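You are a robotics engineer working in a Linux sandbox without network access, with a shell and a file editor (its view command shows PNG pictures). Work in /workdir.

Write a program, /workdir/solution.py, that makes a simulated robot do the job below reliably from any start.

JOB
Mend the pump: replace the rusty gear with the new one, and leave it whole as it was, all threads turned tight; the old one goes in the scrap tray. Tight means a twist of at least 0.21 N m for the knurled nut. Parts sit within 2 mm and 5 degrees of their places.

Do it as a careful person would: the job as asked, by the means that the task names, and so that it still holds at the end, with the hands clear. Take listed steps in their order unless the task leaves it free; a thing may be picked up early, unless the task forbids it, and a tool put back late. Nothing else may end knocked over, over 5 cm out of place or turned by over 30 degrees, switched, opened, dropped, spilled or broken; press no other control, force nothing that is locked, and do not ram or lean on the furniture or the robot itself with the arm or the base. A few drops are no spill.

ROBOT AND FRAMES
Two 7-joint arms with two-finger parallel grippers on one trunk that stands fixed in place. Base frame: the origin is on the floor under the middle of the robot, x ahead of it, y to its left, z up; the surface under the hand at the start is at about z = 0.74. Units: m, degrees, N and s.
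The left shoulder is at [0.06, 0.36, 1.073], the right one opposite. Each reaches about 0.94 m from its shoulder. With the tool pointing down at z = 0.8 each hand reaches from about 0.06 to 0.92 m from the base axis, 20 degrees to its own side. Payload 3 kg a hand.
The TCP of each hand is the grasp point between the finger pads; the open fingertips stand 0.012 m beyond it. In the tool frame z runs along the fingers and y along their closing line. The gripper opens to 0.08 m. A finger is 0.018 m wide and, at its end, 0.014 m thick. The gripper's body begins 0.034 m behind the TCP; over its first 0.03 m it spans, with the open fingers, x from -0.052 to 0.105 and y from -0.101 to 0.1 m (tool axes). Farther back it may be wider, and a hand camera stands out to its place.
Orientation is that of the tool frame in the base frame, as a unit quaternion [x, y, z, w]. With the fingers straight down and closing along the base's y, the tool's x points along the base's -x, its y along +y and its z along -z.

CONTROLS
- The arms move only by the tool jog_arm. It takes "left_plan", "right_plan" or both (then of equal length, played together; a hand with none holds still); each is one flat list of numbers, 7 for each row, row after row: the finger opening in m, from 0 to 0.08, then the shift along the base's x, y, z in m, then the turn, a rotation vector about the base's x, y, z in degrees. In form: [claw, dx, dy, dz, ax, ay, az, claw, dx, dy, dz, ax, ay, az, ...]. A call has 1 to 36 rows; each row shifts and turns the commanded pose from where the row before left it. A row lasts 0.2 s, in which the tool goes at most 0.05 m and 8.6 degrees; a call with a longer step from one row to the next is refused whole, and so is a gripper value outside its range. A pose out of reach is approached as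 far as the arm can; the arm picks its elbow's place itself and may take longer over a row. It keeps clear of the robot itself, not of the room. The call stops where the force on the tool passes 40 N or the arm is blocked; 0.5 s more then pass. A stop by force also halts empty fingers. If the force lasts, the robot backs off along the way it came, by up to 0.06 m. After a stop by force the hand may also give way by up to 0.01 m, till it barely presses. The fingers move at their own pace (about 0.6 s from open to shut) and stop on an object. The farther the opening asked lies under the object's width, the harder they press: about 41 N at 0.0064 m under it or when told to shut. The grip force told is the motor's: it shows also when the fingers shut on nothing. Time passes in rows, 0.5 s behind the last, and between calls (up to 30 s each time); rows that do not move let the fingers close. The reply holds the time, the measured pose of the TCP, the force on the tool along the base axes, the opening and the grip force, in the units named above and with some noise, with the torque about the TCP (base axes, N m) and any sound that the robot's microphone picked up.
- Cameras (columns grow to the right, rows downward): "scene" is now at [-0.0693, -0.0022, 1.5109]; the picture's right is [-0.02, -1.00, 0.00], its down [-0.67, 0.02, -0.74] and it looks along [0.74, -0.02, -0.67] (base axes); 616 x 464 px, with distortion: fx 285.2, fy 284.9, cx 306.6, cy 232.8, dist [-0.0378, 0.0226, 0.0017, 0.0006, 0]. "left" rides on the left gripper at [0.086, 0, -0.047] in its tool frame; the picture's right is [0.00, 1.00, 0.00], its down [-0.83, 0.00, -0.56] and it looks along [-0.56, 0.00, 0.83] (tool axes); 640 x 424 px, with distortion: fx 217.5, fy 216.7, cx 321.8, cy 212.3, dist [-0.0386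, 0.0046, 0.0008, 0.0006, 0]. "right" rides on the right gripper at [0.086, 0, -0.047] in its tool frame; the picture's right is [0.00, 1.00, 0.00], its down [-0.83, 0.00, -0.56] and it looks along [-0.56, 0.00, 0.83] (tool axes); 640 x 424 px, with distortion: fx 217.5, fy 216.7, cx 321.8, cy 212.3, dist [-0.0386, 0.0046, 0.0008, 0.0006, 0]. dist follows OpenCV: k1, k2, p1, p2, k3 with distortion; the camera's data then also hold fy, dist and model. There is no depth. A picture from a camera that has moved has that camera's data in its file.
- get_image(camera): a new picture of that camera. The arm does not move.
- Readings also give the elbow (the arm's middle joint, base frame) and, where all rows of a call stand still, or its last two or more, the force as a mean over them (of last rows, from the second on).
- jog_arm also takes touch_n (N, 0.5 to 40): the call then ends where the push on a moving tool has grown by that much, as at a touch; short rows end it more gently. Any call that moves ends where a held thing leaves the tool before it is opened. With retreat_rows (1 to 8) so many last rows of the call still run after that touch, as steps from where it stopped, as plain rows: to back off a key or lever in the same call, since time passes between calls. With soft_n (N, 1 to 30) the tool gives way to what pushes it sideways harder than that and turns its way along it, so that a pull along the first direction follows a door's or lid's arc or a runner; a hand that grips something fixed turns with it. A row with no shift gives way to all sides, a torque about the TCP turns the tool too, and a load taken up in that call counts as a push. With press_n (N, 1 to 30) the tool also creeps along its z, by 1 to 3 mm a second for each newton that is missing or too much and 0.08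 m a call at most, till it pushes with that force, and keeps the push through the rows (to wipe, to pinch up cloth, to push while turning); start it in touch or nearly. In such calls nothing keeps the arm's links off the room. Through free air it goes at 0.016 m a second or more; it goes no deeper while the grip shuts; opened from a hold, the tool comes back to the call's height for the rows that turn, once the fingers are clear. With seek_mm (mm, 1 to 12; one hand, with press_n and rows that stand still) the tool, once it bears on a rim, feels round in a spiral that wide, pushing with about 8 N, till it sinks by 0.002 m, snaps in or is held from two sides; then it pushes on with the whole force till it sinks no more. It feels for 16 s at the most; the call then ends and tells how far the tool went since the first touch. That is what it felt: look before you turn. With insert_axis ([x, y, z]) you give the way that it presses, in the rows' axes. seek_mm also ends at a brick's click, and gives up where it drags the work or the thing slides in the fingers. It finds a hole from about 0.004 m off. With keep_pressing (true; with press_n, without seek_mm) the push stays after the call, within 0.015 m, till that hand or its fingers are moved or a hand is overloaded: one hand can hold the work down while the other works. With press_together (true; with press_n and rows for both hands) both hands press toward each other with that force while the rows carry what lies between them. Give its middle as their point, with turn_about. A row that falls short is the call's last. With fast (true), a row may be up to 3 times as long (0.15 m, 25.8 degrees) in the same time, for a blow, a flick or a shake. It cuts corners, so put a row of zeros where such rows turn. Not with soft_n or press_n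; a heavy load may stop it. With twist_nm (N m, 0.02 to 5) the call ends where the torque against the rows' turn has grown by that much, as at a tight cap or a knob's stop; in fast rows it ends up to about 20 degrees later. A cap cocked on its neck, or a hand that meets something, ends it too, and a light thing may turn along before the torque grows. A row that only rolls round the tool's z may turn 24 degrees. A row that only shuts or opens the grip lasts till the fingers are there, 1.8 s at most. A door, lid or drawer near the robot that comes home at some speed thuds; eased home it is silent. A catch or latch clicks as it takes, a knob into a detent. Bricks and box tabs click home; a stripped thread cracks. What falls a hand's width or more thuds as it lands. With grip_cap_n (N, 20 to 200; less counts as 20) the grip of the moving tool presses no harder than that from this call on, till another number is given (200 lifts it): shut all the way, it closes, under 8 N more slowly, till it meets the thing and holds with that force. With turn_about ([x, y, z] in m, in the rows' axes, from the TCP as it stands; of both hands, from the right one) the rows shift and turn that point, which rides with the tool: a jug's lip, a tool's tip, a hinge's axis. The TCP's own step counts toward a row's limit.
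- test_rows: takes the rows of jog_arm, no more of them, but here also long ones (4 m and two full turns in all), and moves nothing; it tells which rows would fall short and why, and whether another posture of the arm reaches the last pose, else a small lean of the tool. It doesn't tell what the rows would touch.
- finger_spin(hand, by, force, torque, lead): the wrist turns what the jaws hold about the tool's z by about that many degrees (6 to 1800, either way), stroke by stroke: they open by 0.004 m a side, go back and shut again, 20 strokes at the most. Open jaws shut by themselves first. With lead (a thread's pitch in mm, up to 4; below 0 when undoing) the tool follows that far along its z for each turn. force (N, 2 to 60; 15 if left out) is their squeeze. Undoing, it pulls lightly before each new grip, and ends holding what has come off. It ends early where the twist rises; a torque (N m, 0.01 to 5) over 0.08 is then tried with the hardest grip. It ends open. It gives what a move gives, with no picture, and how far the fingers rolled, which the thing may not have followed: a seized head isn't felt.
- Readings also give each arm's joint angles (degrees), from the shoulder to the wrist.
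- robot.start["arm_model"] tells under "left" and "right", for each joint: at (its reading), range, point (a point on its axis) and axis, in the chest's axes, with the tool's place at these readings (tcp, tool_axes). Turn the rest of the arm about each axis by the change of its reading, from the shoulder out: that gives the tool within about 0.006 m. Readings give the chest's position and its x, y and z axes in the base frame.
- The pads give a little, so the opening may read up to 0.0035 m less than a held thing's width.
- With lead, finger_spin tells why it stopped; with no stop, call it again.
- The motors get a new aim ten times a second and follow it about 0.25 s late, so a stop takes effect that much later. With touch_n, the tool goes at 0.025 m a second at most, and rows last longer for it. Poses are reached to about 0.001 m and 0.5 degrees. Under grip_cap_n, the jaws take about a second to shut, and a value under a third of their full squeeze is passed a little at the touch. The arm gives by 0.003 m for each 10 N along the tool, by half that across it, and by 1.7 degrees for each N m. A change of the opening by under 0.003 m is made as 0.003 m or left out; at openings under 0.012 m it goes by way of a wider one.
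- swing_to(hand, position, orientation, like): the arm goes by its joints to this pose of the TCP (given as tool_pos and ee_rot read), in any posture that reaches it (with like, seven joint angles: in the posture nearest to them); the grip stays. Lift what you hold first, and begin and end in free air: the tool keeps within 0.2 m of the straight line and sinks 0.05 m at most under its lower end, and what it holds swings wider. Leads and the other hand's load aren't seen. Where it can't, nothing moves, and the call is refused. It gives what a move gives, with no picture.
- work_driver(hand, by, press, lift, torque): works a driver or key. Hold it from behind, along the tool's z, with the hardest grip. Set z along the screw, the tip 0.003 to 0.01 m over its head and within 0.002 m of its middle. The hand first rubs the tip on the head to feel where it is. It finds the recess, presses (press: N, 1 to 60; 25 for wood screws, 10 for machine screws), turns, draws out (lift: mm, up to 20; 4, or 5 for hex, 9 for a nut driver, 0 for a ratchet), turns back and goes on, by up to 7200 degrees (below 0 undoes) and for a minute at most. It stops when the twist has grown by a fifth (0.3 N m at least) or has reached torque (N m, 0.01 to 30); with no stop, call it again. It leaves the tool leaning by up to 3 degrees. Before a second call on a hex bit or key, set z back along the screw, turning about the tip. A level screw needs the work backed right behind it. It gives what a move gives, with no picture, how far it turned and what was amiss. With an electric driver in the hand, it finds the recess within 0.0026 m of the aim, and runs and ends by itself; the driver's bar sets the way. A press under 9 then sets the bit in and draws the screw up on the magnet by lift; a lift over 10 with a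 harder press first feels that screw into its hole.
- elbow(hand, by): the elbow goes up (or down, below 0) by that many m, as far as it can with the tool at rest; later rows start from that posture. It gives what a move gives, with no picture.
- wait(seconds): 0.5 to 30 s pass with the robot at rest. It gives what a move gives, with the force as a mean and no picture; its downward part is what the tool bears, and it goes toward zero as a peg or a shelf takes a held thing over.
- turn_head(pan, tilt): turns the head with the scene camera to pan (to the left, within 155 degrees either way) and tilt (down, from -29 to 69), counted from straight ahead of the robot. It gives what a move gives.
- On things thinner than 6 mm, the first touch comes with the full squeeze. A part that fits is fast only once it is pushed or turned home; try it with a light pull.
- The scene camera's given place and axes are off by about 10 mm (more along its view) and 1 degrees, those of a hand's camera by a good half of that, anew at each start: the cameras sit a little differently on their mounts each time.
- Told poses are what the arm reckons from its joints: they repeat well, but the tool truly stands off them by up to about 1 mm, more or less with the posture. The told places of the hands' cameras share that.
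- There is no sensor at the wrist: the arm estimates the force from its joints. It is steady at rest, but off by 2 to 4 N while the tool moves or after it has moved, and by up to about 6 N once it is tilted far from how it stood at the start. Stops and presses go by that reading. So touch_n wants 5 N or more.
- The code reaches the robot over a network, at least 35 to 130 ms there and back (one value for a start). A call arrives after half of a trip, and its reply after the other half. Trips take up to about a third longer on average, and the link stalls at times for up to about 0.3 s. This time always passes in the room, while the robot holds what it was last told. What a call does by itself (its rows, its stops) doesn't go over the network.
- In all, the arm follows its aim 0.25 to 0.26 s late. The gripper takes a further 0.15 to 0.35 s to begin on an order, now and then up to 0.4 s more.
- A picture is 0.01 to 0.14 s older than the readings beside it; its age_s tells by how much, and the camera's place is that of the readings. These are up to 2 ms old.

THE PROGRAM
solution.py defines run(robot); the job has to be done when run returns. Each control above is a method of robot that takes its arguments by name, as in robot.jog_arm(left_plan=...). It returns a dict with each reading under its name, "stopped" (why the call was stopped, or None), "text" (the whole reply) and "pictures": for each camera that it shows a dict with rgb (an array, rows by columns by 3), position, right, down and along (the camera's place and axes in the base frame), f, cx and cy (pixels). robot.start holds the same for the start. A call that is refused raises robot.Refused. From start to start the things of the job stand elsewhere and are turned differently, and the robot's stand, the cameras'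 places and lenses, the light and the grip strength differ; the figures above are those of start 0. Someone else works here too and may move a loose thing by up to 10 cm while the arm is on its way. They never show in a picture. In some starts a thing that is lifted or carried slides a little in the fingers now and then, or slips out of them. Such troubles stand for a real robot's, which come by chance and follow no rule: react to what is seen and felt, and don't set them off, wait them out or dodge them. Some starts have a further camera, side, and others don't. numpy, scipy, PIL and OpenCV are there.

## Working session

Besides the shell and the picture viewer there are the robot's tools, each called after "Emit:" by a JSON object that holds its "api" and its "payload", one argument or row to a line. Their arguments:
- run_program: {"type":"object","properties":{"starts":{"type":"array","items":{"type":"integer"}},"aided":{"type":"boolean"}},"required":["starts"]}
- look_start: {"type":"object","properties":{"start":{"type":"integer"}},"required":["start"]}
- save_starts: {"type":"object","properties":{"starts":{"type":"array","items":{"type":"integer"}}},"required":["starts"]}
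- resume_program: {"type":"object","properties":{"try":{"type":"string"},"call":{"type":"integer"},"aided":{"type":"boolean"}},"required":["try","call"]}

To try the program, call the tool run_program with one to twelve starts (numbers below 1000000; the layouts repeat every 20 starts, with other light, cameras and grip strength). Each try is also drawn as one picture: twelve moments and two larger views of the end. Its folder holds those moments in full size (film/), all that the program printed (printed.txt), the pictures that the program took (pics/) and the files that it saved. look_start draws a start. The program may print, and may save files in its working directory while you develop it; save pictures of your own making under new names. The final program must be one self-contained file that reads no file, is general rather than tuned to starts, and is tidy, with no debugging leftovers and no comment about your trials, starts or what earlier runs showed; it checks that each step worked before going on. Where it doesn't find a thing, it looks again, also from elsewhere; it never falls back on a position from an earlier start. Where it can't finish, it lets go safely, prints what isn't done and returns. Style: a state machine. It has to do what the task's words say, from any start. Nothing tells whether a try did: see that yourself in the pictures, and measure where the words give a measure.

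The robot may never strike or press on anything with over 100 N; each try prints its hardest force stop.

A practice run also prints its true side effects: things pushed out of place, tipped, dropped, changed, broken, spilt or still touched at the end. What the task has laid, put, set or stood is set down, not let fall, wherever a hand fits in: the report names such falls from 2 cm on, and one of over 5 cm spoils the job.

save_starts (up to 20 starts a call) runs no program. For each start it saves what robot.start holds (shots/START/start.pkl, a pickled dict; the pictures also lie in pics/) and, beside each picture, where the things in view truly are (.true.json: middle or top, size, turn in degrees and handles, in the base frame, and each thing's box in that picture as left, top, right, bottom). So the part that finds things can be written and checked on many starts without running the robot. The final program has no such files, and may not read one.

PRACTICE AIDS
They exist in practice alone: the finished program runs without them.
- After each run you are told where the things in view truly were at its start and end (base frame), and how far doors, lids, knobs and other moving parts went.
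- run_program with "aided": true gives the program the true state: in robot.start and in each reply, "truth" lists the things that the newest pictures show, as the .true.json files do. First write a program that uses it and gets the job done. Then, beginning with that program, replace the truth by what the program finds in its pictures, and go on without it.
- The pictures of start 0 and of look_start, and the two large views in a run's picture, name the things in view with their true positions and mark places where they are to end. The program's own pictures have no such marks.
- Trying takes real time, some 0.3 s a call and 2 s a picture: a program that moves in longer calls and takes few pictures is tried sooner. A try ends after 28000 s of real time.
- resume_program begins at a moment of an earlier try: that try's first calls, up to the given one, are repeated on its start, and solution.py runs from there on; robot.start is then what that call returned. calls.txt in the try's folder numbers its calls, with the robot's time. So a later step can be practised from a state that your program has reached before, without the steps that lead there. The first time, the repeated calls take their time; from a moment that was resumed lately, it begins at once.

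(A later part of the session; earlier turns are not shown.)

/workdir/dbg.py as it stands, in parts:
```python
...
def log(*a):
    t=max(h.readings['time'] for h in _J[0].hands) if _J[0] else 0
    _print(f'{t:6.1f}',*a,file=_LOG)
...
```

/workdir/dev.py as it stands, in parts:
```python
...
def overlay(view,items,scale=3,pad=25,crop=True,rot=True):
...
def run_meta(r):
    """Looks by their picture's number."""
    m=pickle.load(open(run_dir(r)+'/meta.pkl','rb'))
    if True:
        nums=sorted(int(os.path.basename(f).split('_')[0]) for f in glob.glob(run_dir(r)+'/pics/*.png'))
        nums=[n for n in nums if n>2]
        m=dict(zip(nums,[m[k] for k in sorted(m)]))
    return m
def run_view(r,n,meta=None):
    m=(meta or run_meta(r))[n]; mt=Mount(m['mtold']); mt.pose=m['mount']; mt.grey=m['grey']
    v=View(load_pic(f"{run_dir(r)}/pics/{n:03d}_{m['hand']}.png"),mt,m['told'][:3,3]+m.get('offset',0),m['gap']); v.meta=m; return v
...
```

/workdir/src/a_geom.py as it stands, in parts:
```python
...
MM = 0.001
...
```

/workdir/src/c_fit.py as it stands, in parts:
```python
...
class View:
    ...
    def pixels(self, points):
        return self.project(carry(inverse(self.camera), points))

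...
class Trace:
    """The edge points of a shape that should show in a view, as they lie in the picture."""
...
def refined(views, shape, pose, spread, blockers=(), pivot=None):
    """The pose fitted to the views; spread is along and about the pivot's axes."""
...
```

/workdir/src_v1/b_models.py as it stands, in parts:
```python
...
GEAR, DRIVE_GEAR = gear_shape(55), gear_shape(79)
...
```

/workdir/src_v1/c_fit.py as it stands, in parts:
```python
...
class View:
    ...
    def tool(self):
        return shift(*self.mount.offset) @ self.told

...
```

Emit:
{"api": "run_program", "payload": {
  "starts": [3,4,5,9],
  "aided": true
}}

```text
start 3: the program ran to its end; ended at 679 s after 321 calls; force stops 0; side effects: none; picture: runs/015_start3/film.png
truly, at the start (base frame, m): drive gear middle [0.63, -0.081, 0.798], turned -90.0 degrees; new gear middle [0.58, -0.298, 0.767], turned -177.0 degrees; wear plate middle [0.63, -0.1, 0.798], turned -90.0 degrees; pump cover middle [0.63, -0.1, 0.813], turned -90.0 degrees; knurled nut middle [0.63, -0.042, 0.832], turned -90.0 degrees; knurled nut middle [0.63, -0.158, 0.832], turned -90.0 degrees; scrap top [0.68, 0.2, 0.744], turned -90.0 degrees; scrap tray middle [0.68, 0.2, 0.755], turned -90.0 degrees; gear block middle [0.69, -0.34, 0.752], turned -90.0 degrees
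truly, at the end (base frame, m): drive gear middle [0.63, -0.081, 0.799], turned -90.0 degrees; new gear middle [0.63, -0.12, 0.787], turned -173.0 degrees; wear plate middle [0.483, 0.028, 0.744], turned -90.0 degrees; pump cover middle [0.47, -0.177, 0.751], turned -90.0 degrees; knurled nut middle [0.482, -0.403, 0.756], turned -35.0 degrees; knurled nut middle [0.457, -0.331, 0.756], turned -35.0 degrees; rusty gear middle [0.68, 0.172, 0.771], turned -150.0 degrees; scrap top [0.68, 0.2, 0.744], turned -90.0 degrees
The right hand takes the shaft-side nut to the table.
The right hand takes the far nut to the table.
The right hand takes the cover to the table.
The right hand takes the wear plate to the table.
The right hand takes the rusty gear to the tray.
The right hand takes the new gear to its seat.
Trouble in PLAN: no hand can take the wear plate as it lies
Trouble in PLAN: no hand can take the wear plate as it lies
Trouble in PLAN: no hand can take the wear plate as it lies
Trouble in PLAN: no hand can take the wear plate as it lies
Trouble in PLAN: no hand can take the wear plate as it lies
Trouble in PLAN: no hand can take the wear plate as it lies
Trouble in PLAN: no hand can take the wear plate as it lies
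Trouble in PLAN: no hand can take the wear plate as it lies
Trouble in PLAN: no hand can take the wear plate as it lies
Trouble in PLAN: no hand can take the wear plate as it lies
Trouble in PLAN: no hand can take the wear plate as it lies
Trouble in PLAN: no hand can take the wear plate as it lies
Trouble in PLAN: no hand can take the wear plate as it lies
Trouble in PLAN: no hand can take the wear plate as it lies
Not done: not in place, or not tight: wear plate, cover, far nut, shaft-side nut

start 4: the program ran to its end; ended at 1157 s after 579 calls; force stops 3, the hardest at 40 N; side effects: none; picture: runs/015_start4/film.png
truly, at the start (base frame, m): drive gear middle [0.68, -0.131, 0.798], turned -90.0 degrees; new gear middle [0.688, -0.491, 0.767], turned 124.0 degrees; wear plate middle [0.68, -0.15, 0.798], turned -90.0 degrees; pump cover middle [0.68, -0.15, 0.813], turned -90.0 degrees; knurled nut middle [0.68, -0.092, 0.832], turned -90.0 degrees; knurled nut middle [0.68, -0.208, 0.832], turned -90.0 degrees; scrap top [0.73, 0.15, 0.744], turned -90.0 degrees; gear block middle [0.74, -0.39, 0.752], turned -90.0 degrees; scrap tray middle [0.73, 0.15, 0.755], turned -90.0 degrees; gear pump leaflet middle [0.951, -0.132, 0.873], turned -92.0 degrees
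truly, at the end (base frame, m): drive gear middle [0.68, -0.131, 0.799], turned -90.0 degrees; new gear middle [0.68, -0.169, 0.787], turned 132.0 degrees; wear plate middle [0.68, -0.15, 0.798], turned -90.0 degrees; pump cover middle [0.68, -0.15, 0.813], turned -90.0 degrees; knurled nut middle [0.68, -0.092, 0.832], turned -36.0 degrees; knurled nut middle [0.68, -0.208, 0.832], turned 129.0 degrees; rusty gear middle [0.71, 0.121, 0.771], turned -121.0 degrees; scrap top [0.73, 0.15, 0.744], turned -90.0 degrees
The right hand takes the shaft-side nut to the table.
The right hand takes the far nut to the table.
The right hand takes the cover to the table.
The right hand takes the wear plate to the table.
The right hand takes the rusty gear to the tray.
The right hand takes the new gear to its seat.
The new gear stops 20.0 mm above its place.
The right hand takes the wear plate to its seat.
The right hand takes the cover to its seat.
The right hand takes the far nut to its seat.
The right hand takes the shaft-side nut to its seat.
Trouble in SCREW: the shaft-side nut does not run down
The right hand takes the shaft-side nut to its seat.
Done: the new gear is in, the pump is whole and tight, the rusty gear is in the tray.

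start 5: the program ran to its end; ended at 693 s after 329 calls; force stops 0; side effects: none; picture: runs/015_start5/film.png
truly, at the start (base frame, m): drive gear middle [0.63, -0.081, 0.798], turned -90.0 degrees; new gear middle [0.608, -0.31, 0.767], turned -154.0 degrees; wear plate middle [0.63, -0.1, 0.798], turned -90.0 degrees; pump cover middle [0.63, -0.1, 0.813], turned -90.0 degrees; knurled nut middle [0.63, -0.042, 0.832], turned -90.0 degrees; knurled nut middle [0.63, -0.158, 0.832], turned -90.0 degrees; scrap top [0.68, 0.2, 0.744], turned -90.0 degrees; scrap tray middle [0.68, 0.2, 0.755], turned -90.0 degrees; gear block middle [0.69, -0.34, 0.752], turned -90.0 degrees; gear pump leaflet middle [0.887, -0.163, 0.873], turned -95.0 degrees
truly, at the end (base frame, m): drive gear middle [0.63, -0.081, 0.799], turned -89.0 degrees; new gear middle [0.63, -0.119, 0.787], turned -147.0 degrees; wear plate middle [0.482, -0.008, 0.744], turned -90.0 degrees; pump cover middle [0.483, -0.188, 0.751], turned -90.0 degrees; knurled nut middle [0.482, -0.403, 0.756], turned -36.0 degrees; knurled nut middle [0.482, -0.331, 0.756], turned -35.0 degrees; rusty gear middle [0.68, 0.168, 0.771], turned -151.0 degrees; scrap top [0.68, 0.2, 0.744], turned -90.0 degrees
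The right hand takes the shaft-side nut to the table.
The right hand takes the far nut to the table.
The right hand takes the cover to the table.
The right hand takes the wear plate to the table.
The right hand takes the rusty gear to the tray.
The right hand takes the new gear to its seat.
Trouble in PLAN: no hand can take the wear plate as it lies
Trouble in PLAN: no hand can take the wear plate as it lies
Trouble in PLAN: no hand can take the wear plate as it lies
Trouble in PLAN: no hand can take the wear plate as it lies
Trouble in PLAN: no hand can take the wear plate as it lies
Trouble in PLAN: no hand can take the wear plate as it lies
Trouble in PLAN: no hand can take the wear plate as it lies
Trouble in PLAN: no hand can take the wear plate as it lies
Trouble in PLAN: no hand can take the wear plate as it lies
Trouble in PLAN: no hand can take the wear plate as it lies
Trouble in PLAN: no hand can take the wear plate as it lies
Trouble in PLAN: no hand can take the wear plate as it lies
Trouble in PLAN: no hand can take the wear plate as it lies
Trouble in PLAN: no hand can take the wear plate as it lies
Not done: not in place, or not tight: wear plate, cover, far nut, shaft-side nut

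start 9: the program ran to its end; ended at 804 s after 407 calls; force stops 1, the hardest at 59 N; side effects: none; picture: runs/015_start9/film.png
truly, at the start (base frame, m): drive gear middle [0.63, -0.181, 0.798], turned -90.0 degrees; new gear middle [0.74, -0.299, 0.767], turned -57.0 degrees; wear plate middle [0.63, -0.2, 0.798], turned -90.0 degrees; pump cover middle [0.63, -0.2, 0.813], turned -90.0 degrees; knurled nut middle [0.63, -0.142, 0.832], turned -90.0 degrees; knurled nut middle [0.63, -0.258, 0.832], turned -90.0 degrees; scrap top [0.68, 0.1, 0.744], turned -90.0 degrees; scrap tray middle [0.68, 0.1, 0.755], turned -90.0 degrees; gear block middle [0.69, -0.44, 0.752], turned -90.0 degrees
truly, at the end (base frame, m): drive gear middle [0.63, -0.181, 0.799], turned -88.0 degrees; new gear middle [0.63, -0.22, 0.787], turned -147.0 degrees; wear plate middle [0.483, -0.108, 0.744], turned -120.0 degrees; pump cover middle [0.482, -0.288, 0.751], turned -90.0 degrees; knurled nut middle [0.481, -0.503, 0.756], turned -34.0 degrees; knurled nut middle [0.481, -0.432, 0.756], turned -176.0 degrees; rusty gear middle [0.68, 0.099, 0.771], turned -89.0 degrees; scrap top [0.68, 0.1, 0.744], turned -90.0 degrees; gear block middle [0.69, -0.44, 0.752], turned -90.0 degrees
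The right hand takes the shaft-side nut to the table.
The right hand takes the far nut to the table.
The right hand takes the cover to the table.
The right hand takes the wear plate to the table.
The right hand takes the rusty gear to the tray.
The right hand takes the new gear to its seat.
The new gear stops 2.0 mm above its place.
The new gear stops 7.0 mm above its place.
The new gear stops 10.1 mm above its place.
The new gear stops 15.1 mm above its place.
The new gear stops 21.7 mm above its place.
The new gear stops 15.3 mm above its place.
The new gear stops 16.4 mm above its place.
The new gear stops 22.3 mm above its place.
Trouble in LOWER: the new gear does not go in
The right hand takes the new gear to its seat.
Trouble in PLAN: no hand can take the wear plate as it lies
Trouble in PLAN: no hand can take the wear plate as it lies
Trouble in PLAN: no hand can take the wear plate as it lies
Trouble in PLAN: no hand can take the wear plate as it lies
Trouble in PLAN: no hand can take the wear plate as it lies
Trouble in PLAN: no hand can take the wear plate as it lies
Trouble in PLAN: no hand can take the wear plate as it lies
Trouble in PLAN: no hand can take the wear plate as it lies
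Trouble in PLAN: no hand can take the wear plate as it lies
Trouble in PLAN: no hand can take the wear plate as it lies
Trouble in PLAN: no hand can take the wear plate as it lies
Trouble in PLAN: no hand can take the wear plate as it lies
Trouble in PLAN: no hand can take the wear plate as it lies
Not done: not in place, or not tight: wear plate, cover, far nut, shaft-side nut
```

```bash
cd /workdir && cat > lg.sh <<'E'
#!/bin/bash
# lg.sh run pattern n [all]
f=$(ls -d runs/$1*|head -1)/log.txt
awk -v p="$2" '$0~p{f=1} f' $f | if [ -z "$4" ]; then grep -v ' jog \| pic '; else grep -v ' pic '; fi | sed 's/real.*call/call/; s/the force on the tool changed by as much.*/TOUCH/; s/stopped in row/row/; s/(right hand): //; s/  */ /g' | cut -c1-220 | head -$3
E
chmod +x lg.sh; for s in 3 5 9; do grep 'identify wear' runs/015_start$s/log.txt | tail -1 | cut -c1-200; grep '  pump' runs/015_start$s/log.txt | cut -c1-200; done; ./lg.sh 015_start9 '== GRASP new gear' 75 a
```

```text
 670.3   identify wear plate True (482.4,27.9,739.0) tilt 1.2 yaw 89.8 0.71/0.71@1 0.1s  | truth-est [0.7 0.1 0.9] tilt 0 yaw -90.0 
  53.5   pump (630.0,-99.8,739.7) tilt 0.0 yaw 89.8 ('right', array([ 0.2, -1.5, -1.9]), array([0., 0., 0.]), array([-4.4, -2.6], dtype=float32)) ('left', array([ 2.3,  0.8, -1.3]), array([ 0. ,  0.2,
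 684.4   identify wear plate True (482.0,-7.7,739.8) tilt 1.6 yaw 90.2 0.78/0.78@2 0.1s  | truth-est [ 0.1 -0.3  0.1] tilt 0 yaw -90.0 
  54.0   pump (630.1,-100.3,739.9) tilt 0.0 yaw 90.1 ('right', array([-6.9,  0.5,  6.1]), array([0., 0., 0.]), array([-2. , -5.1], dtype=float32)) ('left', array([  1.3,  -3.2, -10. ]), array([ 0.1, -
 798.3   identify wear plate True (482.7,-107.8,739.3) tilt 0.5 yaw 59.9 0.81/0.81@0 0.1s  | truth-est [ 0.3 -0.2  0.6] tilt 0 yaw -120.0 
  60.2   pump (629.9,-199.8,740.0) tilt 0.0 yaw 89.9 ('right', array([  2.6,  -6.2, -11.2]), array([0., 0., 0.]), array([-5.7, -0.8], dtype=float32)) ('left', array([ 3.3, -0.6,  2.3]), array([ 0.1, -
 546.6 == GRASP new gear SEAT call 261
 550.2 jog r 8 (740.1,-298.2,822.2) yaw 105.1 lean [-0.3 -0. ] gap 30.2 F [ 1.1 0.4 -1.6] err [-0.1 0.5 0.4] elb 1.22 
 550.2 confirm new gear True (740.4,-298.6,740.1) tilt 0.3 yaw 25.9 0.75/0.75@0 | truth-est [-0.4 -0.5 -0.5] tilt 0 yaw -57.0
 551.4 jog r 2 (740.0,-297.9,822.1) yaw 104.5 lean [-0.3 -0. ] gap 30.2 F [ 1.1 0. -2.5] err [-0.1 0.8 0.3] elb 1.22 
 554.4 jog r 12 {'touch_n': 8} (739.4,-297.7,789.8) yaw 104.5 lean [-0.3 -0. ] gap 30.2 F [ 0.4 -0.8 2.1] err [-0.7 1. 0.9] elb 1.2 
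 555.5 jog r 2 (739.4,-297.8,789.9) yaw 104.5 lean [-0.3 -0. ] gap 30.2 F [ 0.4 -0.9 2.1] err [-0.7 0.9 1. ] elb 1.2 
 556.3 jog r 1 (740.3,-298.1,788.8) yaw 104.5 lean [-0.3 0. ] gap 30.2 F [ 0.1 -1.2 0.8] err [ 0.2 0.6 -0.1] elb 1.2 
 557.1 jog r 1 (740.0,-299.1,789.1) yaw 104.5 lean [-0.3 -0. ] gap 30.2 F [ 0.1 -0.1 -0.5] err [-0.1 -0.4 0.2] elb 1.2 
 558.3 jog r 1 (739.9,-299.1,789.1) yaw 104.5 lean [-0.3 -0. ] gap 13.5 F [ 0.6 -0.3 -0.6] err [-0.2 -0.4 0.2] elb 1.2 
 558.3 == LIFT new gear SEAT call 269
 559.9 jog r 5 (740.4,-299.3,803.6) yaw 104.5 lean [-0.3 -0. ] gap 13.5 F [-1.1 -0.5 -5.2] err [ 0.3 -0.6 -0.2] elb 1.21 
 559.9 == CARRY new gear SEAT call 270
 563.8 jog r 15 (630.1,-219.5,887.2) yaw 99.7 lean [0.1 0.2] gap 13.5 F [-1.4 -2.5 -2.1] err [0.2 0.2 0.5] elb 1.31 
 563.8 anchor [ 0.1 -0. -0.1]
 563.8 load new gear grip change [-0.4 -0.2 -1.3] [ 0. -2.2 -0.4] (630.1,-218.6,839.3) tilt 2.3 yaw 21.2 0.51/0.51@0 0.61/0.61@2 | truth-est [-0.6 0.5 -0.7] tilt 0 yaw -62.0 target-miss [ 0.2 0.7 80.4]
 563.8 teeth -89.85163152054898
 563.8 == LOWER new gear SEAT call 272
 565.6 jog r 2 (629.8,-218.3,886.8) yaw 99.0 lean [-2.2 -0.1] gap 13.5 F [-0.6 -2. -2. ] err [0.2 0. 0.3] elb 1.31 
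 575.4 jog r 44 {'touch_n': 6} (630.0,-218.6,808.6) yaw 99.0 lean [-2.2 -0.1] gap 13.5 F [-0.3 -1.1 -1.1] err [0. 0. 0.] elb 1.27 STOP row 7 TOUCH
 575.4 anchor [-0.1 -0. -0.1]
 575.4 load new gear grip change [ 0.2 0.1 -0.1] [-0. -0. 0.2] (630.2,-219.8,761.0) tilt 0.1 yaw 20.4 0.67/0.67@0 0.39/0.39@5 | truth-est [-0.3 0.7 -1.4] tilt 1 yaw -63.0 target-miss [ 0.2 -0.5 2. ]
 575.4 >> The new gear stops 2.0 mm above its place.
 577.5 jog r 4 (630.1,-218.8,813.8) yaw 99.0 lean [-2.1 -0.2] gap 13.5 F [-0.7 -0.7 -2.9] err [ 0.2 -0.2 -0.7] elb 1.28 
 577.5 == LOWER new gear SEAT call 277
 578.5 jog r 2 (630.1,-218.5,814.0) yaw 99.0 lean [-2.3 -0.3] gap 13.5 F [ 1.2 -3.3 -3. ] err [ 0.5 -0.4 -0.5] elb 1.28 
 579.4 jog r 1 (630.1,-218.5,814.0) yaw 99.0 lean [-2.3 -0.3] gap 13.5 F [ 1.2 -3.3 -3. ] err [ 0.5 -0.4 -0.5] elb 1.28 
 580.2 jog r 1 (630.1,-218.5,814.0) yaw 99.0 lean [-2.3 -0.3] gap 13.5 F [ 1.2 -3.3 -3. ] err [ 0.5 -0.4 -0.5] elb 1.28 
 581.0 jog r 1 (629.9,-218.6,814.2) yaw 98.9 lean [-2.2 -0.3] gap 13.5 F [ 3.6 -4. -3.3] err [ 0.3 -0.5 -0.3] elb 1.28 
 581.8 jog r 1 (629.4,-218.5,815.0) yaw 98.9 lean [-2.2 -0.5] gap 13.5 F [ 5.1 -3.2 -5.5] err [-0.2 -0.4 0.5] elb 1.28 
 583.5 jog r 9 {'touch_n': 6} (629.8,-218.4,813.4) yaw 98.9 lean [-2.3 -0.3] gap 13.5 F [ 1.7 -4.2 -1.6] err [0. 0. 0.] elb 1.28 STOP row 5 TOUCH
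 583.5 anchor [-0. -0.1 -0. ]
 583.5 load new gear grip change [ 0.2 -0.1 -0.1] [-0. -0. 0.] (630.2,-219.9,765.9) tilt 0.1 yaw 20.4 0.63/0.63@0 0.59/0.59@1 | truth-est [-0.4 0.7 -1.3] tilt 2 yaw -63.0 target-miss [ 0.3 -0.6 7. ]
 583.5 >> The new gear stops 7.0 mm above its place.
 585.7 jog r 4 (629.3,-218.5,817.9) yaw 99.0 lean [-2.2 -0.4] gap 13.5 F [ 3.7 -3.8 -6.7] err [-0.5 0. -1.5] elb 1.28 
 585.7 == LOWER new gear SEAT call 285
 586.9 jog r 3 (629.2,-218.1,819.9) yaw 103.1 lean [-2.1 -0.2] gap 13.5 F [ 2. -4.8 -4. ] err [-0.2 -0.1 0.5] elb 1.28 
 588.6 jog r 11 {'touch_n': 6} (629.5,-218.2,816.5) yaw 103.1 lean [-2.1 -0.2] gap 13.5 F [-1.9 -4.9 -2.5] err [0. 0. 0.] elb 1.28 STOP row 5 TOUCH
 588.6 anchor [-0.2 0.2 -0.1]
 588.6 load new gear grip change [ 0.3 0.2 -0.1] [ 0. 0. -0.4] (629.6,-219.6,769.1) tilt 0.2 yaw 24.7 0.60/0.60@0 0.61/0.61@1 | truth-est [ 0.2 0.5 -1.5] tilt 2 yaw -59.0 target-miss [-0.3 -0.3 10.1]
 588.6 >> The new gear stops 10.1 mm above its place.
 590.8 jog r 4 (628.6,-216.7,822.6) yaw 103.1 lean [-2.2 -0.4] gap 13.5 F [ 1.9 -4.2 -4.3] err [-0.6 1.3 0.2] elb 1.28 
 590.8 == LOWER new gear SEAT call 289
 592.3 jog r 4 (629.3,-216.8,822.6) yaw 94.9 lean [-2.2 0.3] gap 13.5 F [-0.6 -3.9 -5.6] err [-0.4 0.8 0.2] elb 1.28 
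 593.1 jog r 1 (629.3,-216.8,822.6) yaw 95.0 lean [-2.1 0.4] gap 13.5 F [-0.3 -3. -4.7] err [-0.4 0.8 0.2] elb 1.28 
 593.9 jog r 1 (629.3,-216.9,822.6) yaw 95.0 lean [-2.1 0.4] gap 13.5 F [-0.3 -3. -4.4] err [-0.4 0.7 0.2] elb 1.28 
 594.7 jog r 1 (629.3,-216.9,822.1) yaw 94.9 lean [-2. 0.5] gap 13.5 F [-2. -2.3 -4.1] err [-0.4 0.7 -0.3] elb 1.28 
 595.7 jog r 1 (629.3,-216.9,822.1) yaw 94.9 lean [-2. 0.5] gap 13.5 F [-1.8 -2.2 -4.1] err [-0.4 0.7 -0.3] elb 1.28 
 597.1 jog r 13 {'touch_n': 6} (629.5,-217.0,821.3) yaw 94.9 lean [-2. 0.5] gap 13.5 F [-2.1 -1.2 -2.9] err [0. 0. 0.] elb 1.28 STOP row 4 TOUCH
 597.1 anchor [ 0.1 -0. 0.2]
 597.1 load new gear grip change [-0.2 0.1 0.1] [ 0. 0. -0.1] (629.3,-218.4,774.1) tilt 0.6 yaw 16.9 0.45/0.45@1 0.51/0.51@3 | truth-est [ 0.3 -0.6 -1.5] tilt 5 yaw -67.0 target-miss [-0.7 0.9 15.1]
 597.1 >> The new gear stops 15.1 mm above its place.
 599.3 jog r 4 (629.4,-217.3,827.4) yaw 94.9 lean [-2. 0.5] gap 13.5 F [ 0.3 -1.4 -5.5] err [-0.2 -0.3 -0.1] elb 1.28 
 599.3 == LOWER new gear SEAT call 297
 600.5 jog r 3 (630.2,-218.0,827.4) yaw 98.3 lean [-2.4 -0.1] gap 13.5 F [ 0.8 -1.2 -4.5] err [-0.2 -0.3 -0.1] elb 1.28 
 602.0 jog r 15 {'touch_n': 6} (629.7,-218.0,826.5) yaw 98.3 lean [-2.4 -0.1] gap 13.5 F [-1.7 -0.9 -3.9] err [0. 0. 0.] elb 1.28 STOP row 4 TOUCH
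 602.0 anchor [-0. -0.1 0.1]
 602.0 load new gear grip change [ 1.4 -0. -1.4] [-0. 0. 0.4] (630.0,-221.1,780.6) tilt 0.1 yaw 19.7 0.52/0.52@0 0.54/0.54@3 | truth-est [-0.3 0.9 -3. ] tilt 5 yaw -64.0 target-miss [ 0.1 -1.7 21.7]
 602.0 >> The new gear stops 21.7 mm above its place.
 604.2 jog r 4 (630.5,-218.4,832.6) yaw 98.3 lean [-2.4 -0.1] gap 13.5 F [-2.2 -1.4 -4.9] err [ 0.8 -0.3 0. ] elb 1.29 
 604.2 == LOWER new gear SEAT call 301
 605.2 jog r 2 (629.5,-216.7,832.7) yaw 99.1 lean [-2.3 -0.1] gap 13.5 F [-0.5 -2.4 -3.6] err [ 0.8 -0.3 0.1] elb 1.29 
 606.1 jog r 1 (628.8,-216.7,832.4) yaw 99.2 lean [-2.3 -0.1] gap 13.5 F [-0.8 -2.9 -3.7] err [ 0.1 -0.3 -0.2] elb 1.29 
 608.4 jog r 18 {'touch_n': 6} (629.4,-216.6,821.6) yaw 99.1 lean [-2.3 -0. ] gap 13.5 F [ 0. -0.8 -0.9] err [0. 0. 0.] elb 1.28 STOP row 9 TOUCH
 608.4 anchor [-0. 0.1 -0.3]
 608.4 load new gear grip change [ 2. -0. 1.1] [-0. 3.4 0.4] (630.1,-221.5,774.3) tilt 3.4 yaw 20.2 0.49/0.49@0 0.59/0.59@3 | truth-est [-0.1 0.7 -1.6] tilt 5 yaw -63.0 target-miss [ 0.1 -2.1 15.3]
 608.4 >> The new gear stops 15.3 mm above its place.
 610.7 jog r 4 (629.1,-216.4,826.8) yaw 99.1 lean [-2.3 -0. ] gap 13.5 F [ 0.7 -1.6 -3.3] err [-0.3 0.1 -0.5] elb 1.28 
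 610.7 == LOWER new gear SEAT call 306
 611.9 jog r 3 (629.5,-217.6,827.3) yaw 99.7 lean [1.2 0.3] gap 13.5 F [-0.1 -3.1 -3.4] err [-0. -1.1 0. ] elb 1.28 
 612.7 jog r 1 (629.5,-217.6,827.3) yaw 99.7 lean [1. 0.3] gap 13.5 F [-0.1 -2.9 -3.5] err [-0. -1.1 0. ] elb 1.28 
 613.5 jog r 1 (629.5,-217.3,827.3) yaw 99.7 lean [0.9 0.4] gap 13.5 F [ 0.3 -5.4 -1.6] err [-0. -0.8 0. ] elb 1.28 
 614.4 jog r 1 (629.7,-216.2,827.3) yaw 99.7 lean [0.9 0.4] gap 13.5 F [-0.9 -7. -1.1] err [0.2 0.3 0. ] elb 1.28 
 616.3 jog r 15 {'touch_n': 6} (629.6,-216.0,821.3) yaw 99.7 lean [1.1 0.4] gap 13.4 F [-0.5 -4.3 -2.5] err [0. 0. 0.] elb 1.28 STOP row 7 TOUCH
 616.3 anchor [ 0.1 -0.1 0.1]
 616.3 load new gear grip change [ 0.5 0.1 -1.1] [-0. -0. 1.9] (630.0,-218.7,775.3) tilt 0.1 yaw 18.8 0.46/0.46@0 0.27/0.27@12 | truth-est [-0.2 0.6 -2.7] tilt 6 yaw -64.0 target-miss [ 0.1 0.6 16.4]
```

```bash
cd /workdir && grep -h 'STOP' runs/015_start{4,9}/log.txt | grep -v "as was a" | cut -c1-260; ./lg.sh 015_start4 '== LOWER wear plate SEAT' 400 a | grep -v 'anchor\|==.*CHOOSE\|can_pass' | awk '/== LOWER/{c=7} /== SCREW/{c=9} /== TIGHTEN/{c=5} /identify|load/{print;next} c>0{print;c--}' | cut -c1-190 | head -60
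```

```text
 153.5    jog r 1  (680.2,-91.9,846.6) yaw -85.5 lean [-0.   0.2] gap 27.3 F [-0.6 -0.4 -0.4] err [0. 0. 0.] elb 1.27 STOP stopped in row 1 (right hand): the force on the tool passed its limit at 40 N (the readings are from after the
 788.3    jog r 18 {'twist_nm': 0.2} (679.3,-207.7,844.3) yaw 168.1 lean [-0.1 -0.3] gap 27.6 F [0.3 1.5 1.1] err [0. 0. 0.] elb 1.27 STOP stopped in row 5 (right hand): the torque grew by the amount asked; the commanded pose is now the measured one
 822.0    jog r 48 {'twist_nm': 0.2} (679.6,-207.8,842.6) yaw -60.7 lean [-0.2 -0. ] gap 27.3 F [0.5 2.  1.9] err [0. 0. 0.] elb 1.29 STOP stopped in row 7 (right hand): the torque grew by the amount asked; the commanded pose is now the measured one
 830.0    jog r 1  (679.7,-207.9,842.7) yaw 213.4 lean [ 0.  -0.1] gap 27.0 F [-0.1 -0.5  2.6] err [0. 0. 0.] elb 1.26 STOP stopped in row 1 (right hand): the force on the tool passed its limit at 40 N (the readings are from after the
 830.7    jog r 34 {'twist_nm': 0.38} (679.6,-207.9,842.7) yaw 211.8 lean [-0.4  0. ] gap 27.0 F [0.9 0.3 1.7] err [0. 0. 0.] elb 1.26 STOP stopped in row 3 (right hand): the held thing left the tool; the commanded pose is now the measured one
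 875.2    jog r 17 {'twist_nm': 0.2} (679.0,-90.9,849.7) yaw 120.3 lean [-0.3  0. ] gap 27.0 F [0.1 0.5 0.8] err [0. 0. 0.] elb 1.26 STOP stopped in row 7 (right hand): the torque grew by the amount asked; the commanded pose is now the measured one
 883.3    jog r 18 {'twist_nm': 0.2} (679.9,-91.7,849.8) yaw 184.8 lean [-0.1 -0.1] gap 27.6 F [-0.3 -2.5  1.3] err [0. 0. 0.] elb 1.25 STOP stopped in row 5 (right hand): the torque grew by the amount asked; the commanded pose is now the measured one
 891.7    jog r 18 {'twist_nm': 0.2} (679.7,-91.7,849.8) yaw 203.0 lean [0.2 0.2] gap 27.0 F [ 0.8 -2.1  1.9] err [0. 0. 0.] elb 1.24 STOP stopped in row 4 (right hand): the torque grew by the amount asked; the commanded pose is now the measured one
 923.1    jog r 1  (679.8,-91.5,847.3) yaw 222.6 lean [-0.3 -0.1] gap 27.4 F [0.  0.4 1.2] err [0. 0. 0.] elb 1.24 STOP stopped in row 1 (right hand): the force on the tool passed its limit at 40 N (the readings are from after the
 924.0    jog r 18 {'twist_nm': 0.2} (679.8,-91.7,846.7) yaw 199.8 lean [-0.2  0.1] gap 27.9 F [ 1.5 -1.3  0.5] err [0. 0. 0.] elb 1.25 STOP stopped in row 3 (right hand): the held thing left the tool; the commanded pose is now the measured one
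1035.5    jog r 18 {'twist_nm': 0.2} (680.0,-92.5,848.2) yaw -70.8 lean [ 0. -0.] gap 27.4 F [0.1 0.9 1.2] err [0. 0. 0.] elb 1.27 STOP stopped in row 17 (right hand): the torque grew by the amount asked; the commanded pose is now the measured on
1088.8    jog r 18 {'twist_nm': 0.2} (679.6,-91.8,843.5) yaw -43.0 lean [-0.2 -0.2] gap 27.7 F [-1.  -0.8  2. ] err [0. 0. 0.] elb 1.27 STOP stopped in row 16 (right hand): the torque grew by the amount asked; the commanded pose is now the measured on
1097.6    jog r 18 {'twist_nm': 0.2} (679.9,-91.7,843.9) yaw 200.0 lean [-0.   0.1] gap 27.0 F [ 1.3 -1.8  2.2] err [0. 0. 0.] elb 1.25 STOP stopped in row 4 (right hand): the torque grew by the amount asked; the commanded pose is now the measured one
1127.6    jog r 48 {'twist_nm': 0.2} (680.2,-91.9,843.7) yaw 195.6 lean [-0.   0.1] gap 26.9 F [ 0.6 -1.4  3. ] err [0. 0. 0.] elb 1.25 STOP stopped in row 7 (right hand): the torque grew by the amount asked; the commanded pose is now the measured one
1139.9    jog r 34 {'twist_nm': 0.38} (680.1,-91.9,843.5) yaw 180.9 lean [ 0.  -0.2] gap 27.0 F [0.5 0.6 1.9] err [0. 0. 0.] elb 1.25 STOP stopped in row 24 (right hand): the torque grew by the amount asked; the commanded pose is now the measured on
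 425.9    jog r 1  (480.9,-287.3,751.8) yaw 89.8 lean [0.2 0.1] gap 69.4 F [-0.7 -2.7 -1.4] err [0. 0. 0.] elb 1.31 STOP stopped in row 1 (right hand): the force on the tool passed its limit at 59 N (the readings are from after the
 605.3 == LOWER wear plate SEAT call 302
 606.7 jog r 2 (678.7,-170.5,864.1) yaw 89.7 lean [-0.1 -0.2] gap 57.5 F [-0.4 -0.5 -4.3] err [-1. -0.2 -0. ] elb 1.28 
 607.4 jog r 1 (679.5,-169.8,863.8) yaw 89.7 lean [-0.1 -0.2] gap 57.5 F [-0.3 -0.6 -4.4] err [-0.2 0.5 -0.3] elb 1.28 
 608.2 jog r 1 (679.7,-170.3,864.2) yaw 89.7 lean [-0.1 -0.2] gap 57.5 F [-0.1 -0.5 -4. ] err [ 0. -0. 0.1] elb 1.28 
 615.1 jog r 33 {'touch_n': 6} (679.5,-170.7,807.3) yaw 89.7 lean [-0.2 -0.2] gap 57.5 F [-0.3 -1.2 -4.4] err [0. 0. 0.] elb 1.26 STOP row 32 TOUCH
 615.1 load wear plate grip change [-0.6 -0.1 0.1] [-0. -0. 0.6] (679.6,-150.2,794.0) tilt 0.1 yaw 89.3 0.84/0.84@0 0.86/0.86@0 | truth-est [0.4 0.2 0.9] tilt 0 yaw -90.0 target-miss [ 0. -0
 615.1 == RELEASE wear plate SEAT call 307
 616.5 jog r 1 (679.8,-171.0,807.8) yaw 89.8 lean [-0.1 -0.2] gap 78.4 F [ 0.7 -1.3 0.6] err [0.2 0.1 0.3] elb 1.25 
 627.9 identify wear plate True (679.9,-149.9,793.6) tilt 0.1 yaw 89.5 0.89/0.89@0 0.1s | truth-est [ 0.1 -0.1 0.3] tilt 0 yaw -90.0 seat-miss [ 0.2 -0. -0.1]
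 638.0 identify cover True (532.2,-239.2,739.6) tilt 0.1 yaw 89.7 0.65/0.65@0 0.1s | truth-est [-0.1 0.2 1. ] tilt 0 yaw -90.0 
 656.2 load cover grip change [-0.3 0.1 0.1] [ 0. -0. 0.2] (680.0,-149.7,851.4) tilt 0.5 yaw 89.4 0.59/0.59@0 0.58/0.58@0 | truth-est [ 0. -0.2 1.3] tilt 0 yaw -90.0 target-miss [ 0.3 0.2 49
 656.2 == LOWER cover SEAT call 331
 657.6 jog r 2 (680.1,-149.9,864.7) yaw 89.6 lean [0.3 0.2] gap 57.5 F [-0.4 -0.7 -2.5] err [ 0.4 0.2 -0. ] elb 1.28 
 658.4 jog r 1 (680.1,-150.0,864.7) yaw 89.6 lean [0.3 0.2] gap 57.5 F [-0.4 -0.6 -2.6] err [ 0.4 0.1 -0. ] elb 1.28 
 659.1 jog r 1 (679.1,-149.8,864.9) yaw 89.6 lean [0.3 0.2] gap 57.5 F [ 0.1 -0.4 -2.7] err [-0.6 0.3 0.2] elb 1.28 
 659.9 jog r 1 (679.0,-149.8,864.8) yaw 89.6 lean [0.3 0.2] gap 57.5 F [ 0. -0.4 -2.7] err [-0.7 0.3 0.1] elb 1.28 
 660.6 jog r 1 (680.0,-150.1,864.6) yaw 89.6 lean [0.3 0.2] gap 57.5 F [ 0. -0.1 -2.6] err [ 0.3 0. -0.1] elb 1.28 
 666.9 jog r 29 {'touch_n': 6} (679.7,-150.0,815.3) yaw 89.6 lean [0.2 0.2] gap 57.5 F [-0.6 -1.1 -0.2] err [0. 0. 0.] elb 1.25 STOP row 29 TOUCH
 666.9 load cover grip change [-0.1 0.1 0. ] [-0. -0. -0.1] (679.7,-149.7,802.2) tilt 0.4 yaw 89.5 0.61/0.61@0 0.61/0.61@0 | truth-est [ 0.3 -0.2 0.5] tilt 0 yaw -90.0 target-miss [0. 0.2 0.
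 679.9 identify cover True (679.8,-149.6,801.8) tilt 0.2 yaw 89.4 0.61/0.61@0 0.1s | truth-est [ 0.1 -0.4 0.8] tilt 0 yaw -90.0 seat-miss [0.2 0.3 0.2]
 689.6 identify far nut True (531.5,-381.4,738.8) tilt 0.8 yaw -179.3 0.80/0.80@1 0.1s | truth-est [ 0.5 -0.8 1.4] tilt 0 yaw -5.0 
 708.0 load far nut grip change [ 0.7 -0. -0.8] [-0. -0. -0.] (681.1,-208.0,840.8) tilt 0.3 yaw -45.1 0.74/0.74@0 0.73/0.73@1 | truth-est [-0.1 -0.1 0.4] tilt 1 yaw 129.0 target-miss [ 1.8 -
 708.0 == LOWER far nut SEAT call 360
 709.2 jog r 2 (679.3,-208.5,866.0) yaw 209.1 lean [-0.9 0.4] gap 27.8 F [0.6 0. 0.6] err [ 0.9 -0. -0.3] elb 1.26 
 709.9 jog r 1 (678.3,-208.2,866.6) yaw 209.1 lean [-0.9 0.4] gap 27.8 F [1.1 0. 0.2] err [-0.1 0.3 0.3] elb 1.26 
 712.9 jog r 13 {'touch_n': 6} (678.6,-209.1,849.0) yaw 209.1 lean [-0.9 0.6] gap 27.7 F [1.4 0.6 1.9] err [0. 0. 0.] elb 1.25 STOP row 12 TOUCH
 712.9 load far nut grip change [ 0.3 -0. -0.1] [ 0. 0. -0.1] (679.6,-208.0,823.6) tilt 0.3 yaw -45.0 0.74/0.74@0 0.73/0.73@0 | truth-est [ 0.3 -0. 0.6] tilt 0 yaw 128.0 target-miss [ 0.3 -0
 712.9 == SCREW far nut SEAT call 364
 719.6 jog r 17 {'twist_nm': 0.2} (679.6,-209.1,847.7) yaw -94.9 lean [-0. -0.2] gap 27.7 F [-1.7 -4.9 1.9] err [ 0.2 -1.2 -0.2] elb 1.29 
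 721.0 jog r 1 (679.4,-209.2,847.7) yaw -94.8 lean [-0. -0.2] gap 38.7 F [ 0.1 -0.7 0.9] err [ 0. -1.3 -0.2] elb 1.29 
 726.7 jog r 26 (680.0,-206.9,848.8) yaw 212.8 lean [ 0.1 -0.1] gap 38.7 F [ 0.7 -1.2 1.1] err [ 0.6 1. -0.3] elb 1.25 
 727.5 jog r 1 (679.2,-207.5,849.2) yaw 212.8 lean [ 0.2 -0.2] gap 38.7 F [ 0.7 -1.2 0.8] err [-0.2 0.4 0.1] elb 1.25 
 728.6 jog r 1 (679.7,-207.8,849.2) yaw 212.8 lean [ 0.2 -0.2] gap 27.0 F [ 1.5 -2.5 0.8] err [0.3 0.1 0.1] elb 1.25 
 733.5 jog r 18 {'twist_nm': 0.2} (679.7,-208.3,848.2) yaw -95.4 lean [-0. -0.2] gap 27.0 F [ 2.8 -2.7 2.9] err [ 0.3 -0.4 0.2] elb 1.3 
 734.5 jog r 1 (679.5,-207.2,847.9) yaw -95.4 lean [-0. -0.2] gap 39.1 F [ 0.5 -1.6 0.4] err [ 0.1 0.7 -0.1] elb 1.3 
 740.2 jog r 26 (679.5,-207.6,848.3) yaw 212.6 lean [ 0.2 -0.3] gap 39.1 F [ 0.3 -0.1 1. ] err [0.1 0.3 0.3] elb 1.25 
 830.0 == TIGHTEN far nut SEAT call 417
 830.7 jog r 34 {'twist_nm': 0.38} (679.6,-207.9,842.7) yaw 211.8 lean [-0.4 0. ] gap 27.0 F [0.9 0.3 1.7] err [0. 0. 0.] elb 1.26 STOP row 3 the held thing left the tool; the commanded pose
 830.7 == RELEASE far nut SEAT call 418
 831.7 jog r 1 (679.6,-207.9,842.7) yaw 211.7 lean [-0.4 0. ] gap 39.1 F [ 0.4 -0.1 1.7] err [0. 0. 0.] elb 1.26 
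 832.9 jog r 3 (679.7,-207.9,848.9) yaw 211.8 lean [-0.4 0. ] gap 39.1 F [ 0.6 -0.5 1.3] err [ 0.1 0. -0.6] elb 1.27 
 839.4 identify far nut True (679.4,-207.6,815.3) tilt 0.4 yaw -44.1 0.85/0.85@0 0.1s | truth-est [ 0.6 -0.2 1. ] tilt 0 yaw 129.0 seat-miss [ 0.1 0.3 -0.4]
 848.5 identify shaft-side nut True (531.6,-452.9,739.1) tilt 0.6 yaw -179.6 0.76/0.76@1 0.1s | truth-est [ 0.5 -0.2 1.2] tilt 0 yaw -19.0 
 866.4 load shaft-side nut grip change [ 0.6 -0.1 -0.8] [-0. -0. -0.2] (679.5,-90.3,840.3) tilt 0.1 yaw -30.0 0.73/0.73@0 0.72/0.72@0 | truth-est [ 0.5 -0.7 0.9] tilt 1 yaw 130.0 target-miss
 866.4 == LOWER shaft-side nut SEAT call 438
 867.5 jog r 2 (678.7,-91.9,866.3) yaw 209.4 lean [-0.7 -0.3] gap 27.8 F [-0.2 -0.7 -0.9] err [-0.6 0.5 0.2] elb 1.25 
 868.3 jog r 1 (678.8,-91.9,866.0) yaw 209.4 lean [-0.7 -0.3] gap 27.8 F [-0.1 -0.7 -0.9] err [-0.5 0.5 -0.1] elb 1.25 
 869.0 jog r 1 (678.7,-91.9,865.9) yaw 209.4 lean [-0.7 -0.3] gap 27.8 F [-0.2 -0.7 -0.9] err [-0.6 0.5 -0.2] elb 1.25 
 869.8 jog r 1 (679.6,-92.2,865.8) yaw 209.4 lean [-0.7 -0.3] gap 27.8 F [-0.3 -0.6 -0.6] err [ 0.3 0.2 -0.3] elb 1.25 
 872.5 jog r 13 {'touch_n': 6} (678.3,-92.1,850.4) yaw 209.4 lean [-0.6 -0.3] gap 27.0 F [-0.1 -1. 2. ] err [0. 0. 0.] elb 1.24 STOP row 11 TOUCH
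 872.5 load shaft-side nut grip change [0.3 0.1 1.3] [0. 0. 0.] (679.2,-91.6,823.9) tilt 0.1 yaw -30.0 0.76/0.76@0 0.76/0.76@0 | truth-est [ 0.8 -0.4 0.4] tilt 0 yaw 128.0 target-miss [-0.7 
 872.5 == SCREW shaft-side nut SEAT call 444
 875.2 jog r 17 {'twist_nm': 0.2} (679.0,-90.9,849.7) yaw 120.3 lean [-0.3 0. ] gap 27.0 F [0.1 0.5 0.8] err [0. 0. 0.] elb 1.26 STOP row 7 the torque grew by the amount asked; the commanded
 876.3 jog r 1 (679.1,-91.0,849.7) yaw 120.3 lean [-0.3 0. ] gap 39.1 F [ 1. -0.5 0.4] err [ 0.1 -0.1 0. ] elb 1.26 
 880.0 jog r 16 (679.5,-92.9,850.5) yaw 222.5 lean [-0.1 -0.1] gap 39.1 F [ 1.1 -0.9 2. ] err [-0.4 -1. 0.4] elb 1.24 
 880.8 jog r 1 (679.9,-91.7,849.7) yaw 222.5 lean [-0.1 -0.1] gap 39.1 F [ 1.2 -0.9 1.7] err [-0. 0.2 -0.4] elb 1.24 
 881.9 jog r 1 (679.7,-91.4,849.9) yaw 222.5 lean [-0.1 -0.1] gap 27.7 F [ 0.4 -0.1 1.8] err [-0.2 0.5 -0.2] elb 1.24 
 883.3 jog r 18 {'twist_nm': 0.2} (679.9,-91.7,849.8) yaw 184.8 lean [-0.1 -0.1] gap 27.6 F [-0.3 -2.5 1.3] err [0. 0. 0.] elb 1.25 STOP row 5 the torque grew by the amount asked; the comman
 884.2 jog r 1 (679.9,-90.6,849.9) yaw 184.7 lean [ 0.1 -0.1] gap 38.2 F [-0.1 1.7 0.9] err [0. 1.1 0.1] elb 1.25 
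 887.4 jog r 13 (680.0,-92.5,849.5) yaw 222.6 lean [0.1 0.1] gap 38.5 F [ 0.6 -0.7 2. ] err [ 0.1 -0.6 -0.5] elb 1.24 
```

```bash
cd /workdir && grep -v ' pic ' runs/015_start9/log.txt | grep -B6 -A5 'limit at 59' | sed 's/real.*call/call/' | cut -c1-330; grep -v ' pic ' runs/015_start4/log.txt | grep -B3 -A2 'limit at 40' | cut -c1-130
```

```text
 418.3 == LOWER cover TABLE call 192
 419.9    jog r 2  (481.6,-287.4,782.2) yaw 89.9 lean [0.2 0.2] gap 57.5 F [ 0.3 -0.6 -2.1] err [-0.1  0.4 -0.5] elb 1.33 
 424.3    jog r 19 {'touch_n': 6} (482.0,-288.1,752.3) yaw 89.9 lean [0.2 0.1] gap 57.5 F [ 0.  -0.3  0. ] err [ 0.3 -0.3  1.6] elb 1.31 
 424.3    anchor [ 0.3  0.7 -0.2]
 424.3   load cover grip change [ 0.   0.  -0.1] [0. 0. 0.] (482.4,-287.5,739.4) tilt 0.3 yaw 89.8 0.63/0.63@0 0.35/0.35@1  | truth-est [-0.5 -0.5  1.2] tilt 0 yaw -90.0 target-miss [ 0.5  0.4 -0.5]
 424.3 == RELEASE cover TABLE call 195
 425.9    jog r 1  (480.9,-287.3,751.8) yaw 89.8 lean [0.2 0.1] gap 69.4 F [-0.7 -2.7 -1.4] err [0. 0. 0.] elb 1.31 STOP stopped in row 1 (right hand): the force on the tool passed its limit at 59 N (the readings are from after the
 427.7    jog r 6  (480.9,-287.4,782.8) yaw 89.8 lean [0.2 0.1] gap 78.4 F [-1.2 -2.1 -3.2] err [ 0.  -0.1 -0.3] elb 1.33 
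 427.7 == LOCATE cover TABLE call 197
 431.7    jog r 16  (443.3,-294.2,830.1) yaw 157.5 lean [-0.  -0.1] gap 78.4 F [ 1.4 -3.9 -0.6] err [ 0.3  0.1 -0. ] elb 1.36 
 431.7    anchor [-0.1  0.6 -0. ]
 437.5    jog r 24  (482.6,-288.5,830.1) yaw 29.1 lean [-0.1  0.2] gap 78.4 F [-1.8 -0.2 -3.5] err [ 0.2 -1.  -0. ] elb 1.37 
 151.0    jog r 26  (679.4,-91.9,846.6) yaw -85.4 lean [-0.   0.2] gap 39.1 F [-0.5 -0.5  0.7] err [-0.5 -0.   0.4] elb 1.27 
 151.7    jog r 1  (680.6,-92.1,846.6) yaw -85.4 lean [-0.   0.2] gap 39.1 F [-1.  -0.7  0.3] err [ 0.7 -0.2  0.4] elb 1.27 
 152.4    jog r 1  (679.7,-92.0,846.8) yaw -85.4 lean [0.1 0.1] gap 39.1 F [-0.6 -0.4  0. ] err [-0.2 -0.1  0.6] elb 1.27 
 153.5    jog r 1  (680.2,-91.9,846.6) yaw -85.5 lean [-0.   0.2] gap 27.3 F [-0.6 -0.4 -0.4] err [0. 0. 0.] elb 1.27 STOP stopped
 157.4    jog r 17  (680.3,-91.4,847.5) yaw 222.5 lean [ 0.2 -0.2] gap 27.2 F [-0.8  0.2  0.3] err [ 0.4  0.5 -0.2] elb 1.24 
 158.4    jog r 1  (680.3,-91.4,847.6) yaw 222.5 lean [ 0.2 -0.2] gap 39.3 F [-0.3  0.3  0.4] err [ 0.4  0.5 -0.1] elb 1.24 
--
 822.9    jog r 1  (679.7,-208.3,842.7) yaw -60.3 lean [-0.1 -0.2] gap 39.3 F [1.1 0.5 1.7] err [ 0.1 -0.5  0.1] elb 1.29 
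 828.2    jog r 24  (679.2,-208.5,842.4) yaw 213.4 lean [-0.3 -0.2] gap 39.3 F [ 0.2 -0.3  2.1] err [-0.2 -0.6 -0.3] elb 1.26 
 829.0    jog r 1  (679.5,-207.5,842.5) yaw 213.4 lean [-0.3 -0.2] gap 39.3 F [ 0.3 -0.9  1.9] err [ 0.1  0.4 -0.2] elb 1.26 
 830.0    jog r 1  (679.7,-207.9,842.7) yaw 213.4 lean [ 0.  -0.1] gap 27.0 F [-0.1 -0.5  2.6] err [0. 0. 0.] elb 1.26 STOP stoppe
 830.0 == TIGHTEN far nut SEAT real 777 cpu 44 call 417
 830.7    jog r 34 {'twist_nm': 0.38} (679.6,-207.9,842.7) yaw 211.8 lean [-0.4  0. ] gap 27.0 F [0.9 0.3 1.7] err [0. 0. 0.] elb 
--
 914.7    jog r 18 {'twist_nm': 0.2} (679.6,-91.8,847.9) yaw -85.5 lean [-0.2 -0. ] gap 27.2 F [-3.3 -1.7  3.8] err [-0.3  0.1  0.
 916.2    jog r 1  (679.6,-91.8,848.1) yaw -85.7 lean [-0.2 -0.1] gap 39.3 F [ 1.3 -1.   1.9] err [-0.3  0.1  0.3] elb 1.27 
 922.0    jog r 26  (680.1,-91.8,847.1) yaw 222.6 lean [-0.3 -0.1] gap 39.3 F [0.1 0.2 1.1] err [ 0.2  0.1 -0.7] elb 1.24 
 923.1    jog r 1  (679.8,-91.5,847.3) yaw 222.6 lean [-0.3 -0.1] gap 27.4 F [0.  0.4 1.2] err [0. 0. 0.] elb 1.24 STOP stopped in
 924.0    jog r 18 {'twist_nm': 0.2} (679.8,-91.7,846.7) yaw 199.8 lean [-0.2  0.1] gap 27.9 F [ 1.5 -1.3  0.5] err [0. 0. 0.] elb
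 924.9    jog r 1  (679.2,-89.7,847.0) yaw 199.9 lean [-0.1  0.1] gap 38.6 F [ 0.   1.1 -0.1] err [-0.6  2.   0.3] elb 1.25 
```

```bash
cd /workdir && cat > t_g.py <<'E'
from dev import *
np.set_printoptions(precision=2,suppress=True,linewidth=190)
ims=[]
for r in ('015_start9','015_start4','015_start3'):
    M=run_meta(r)
    for name in ('new gear','rusty gear'):
        n=[k for k in M if M[k]['load']==name][0]
        v=run_view(r,n,M); pose=v.tool@M[n]['grip']
        p=refined([v],GEAR,pose,[MM,.5*MM,.01*MM,.01,.01,3],(),v.tool)
        a=overlay(v,[(GEAR,p,v.hand)],scale=5,pad=8); 
        t=Trace(v,GEAR,p,v.hand); lo=np.maximum(t.pixels.min(0)-8,0).astype(int); hi=(t.pixels.max(0)+8).astype(int)
        b=cv2.rotate(cv2.resize(v.rgb[lo[1]:hi[1],lo[0]:hi[0],::-1].astype(np.uint8),None,fx=5,fy=5,interpolation=cv2.INTER_CUBIC),cv2.ROTATE_180)
        if name=='new gear' and r!='015_start3' or name!='new gear' and r=='015_start3': ims.append(np.vstack([cv2.resize(a,(600,720)),cv2.resize(b,(600,720))]))
cv2.imwrite('/tmp/v.png',np.hstack(ims))
E
python3 t_g.py
```

```text
(no output)
```

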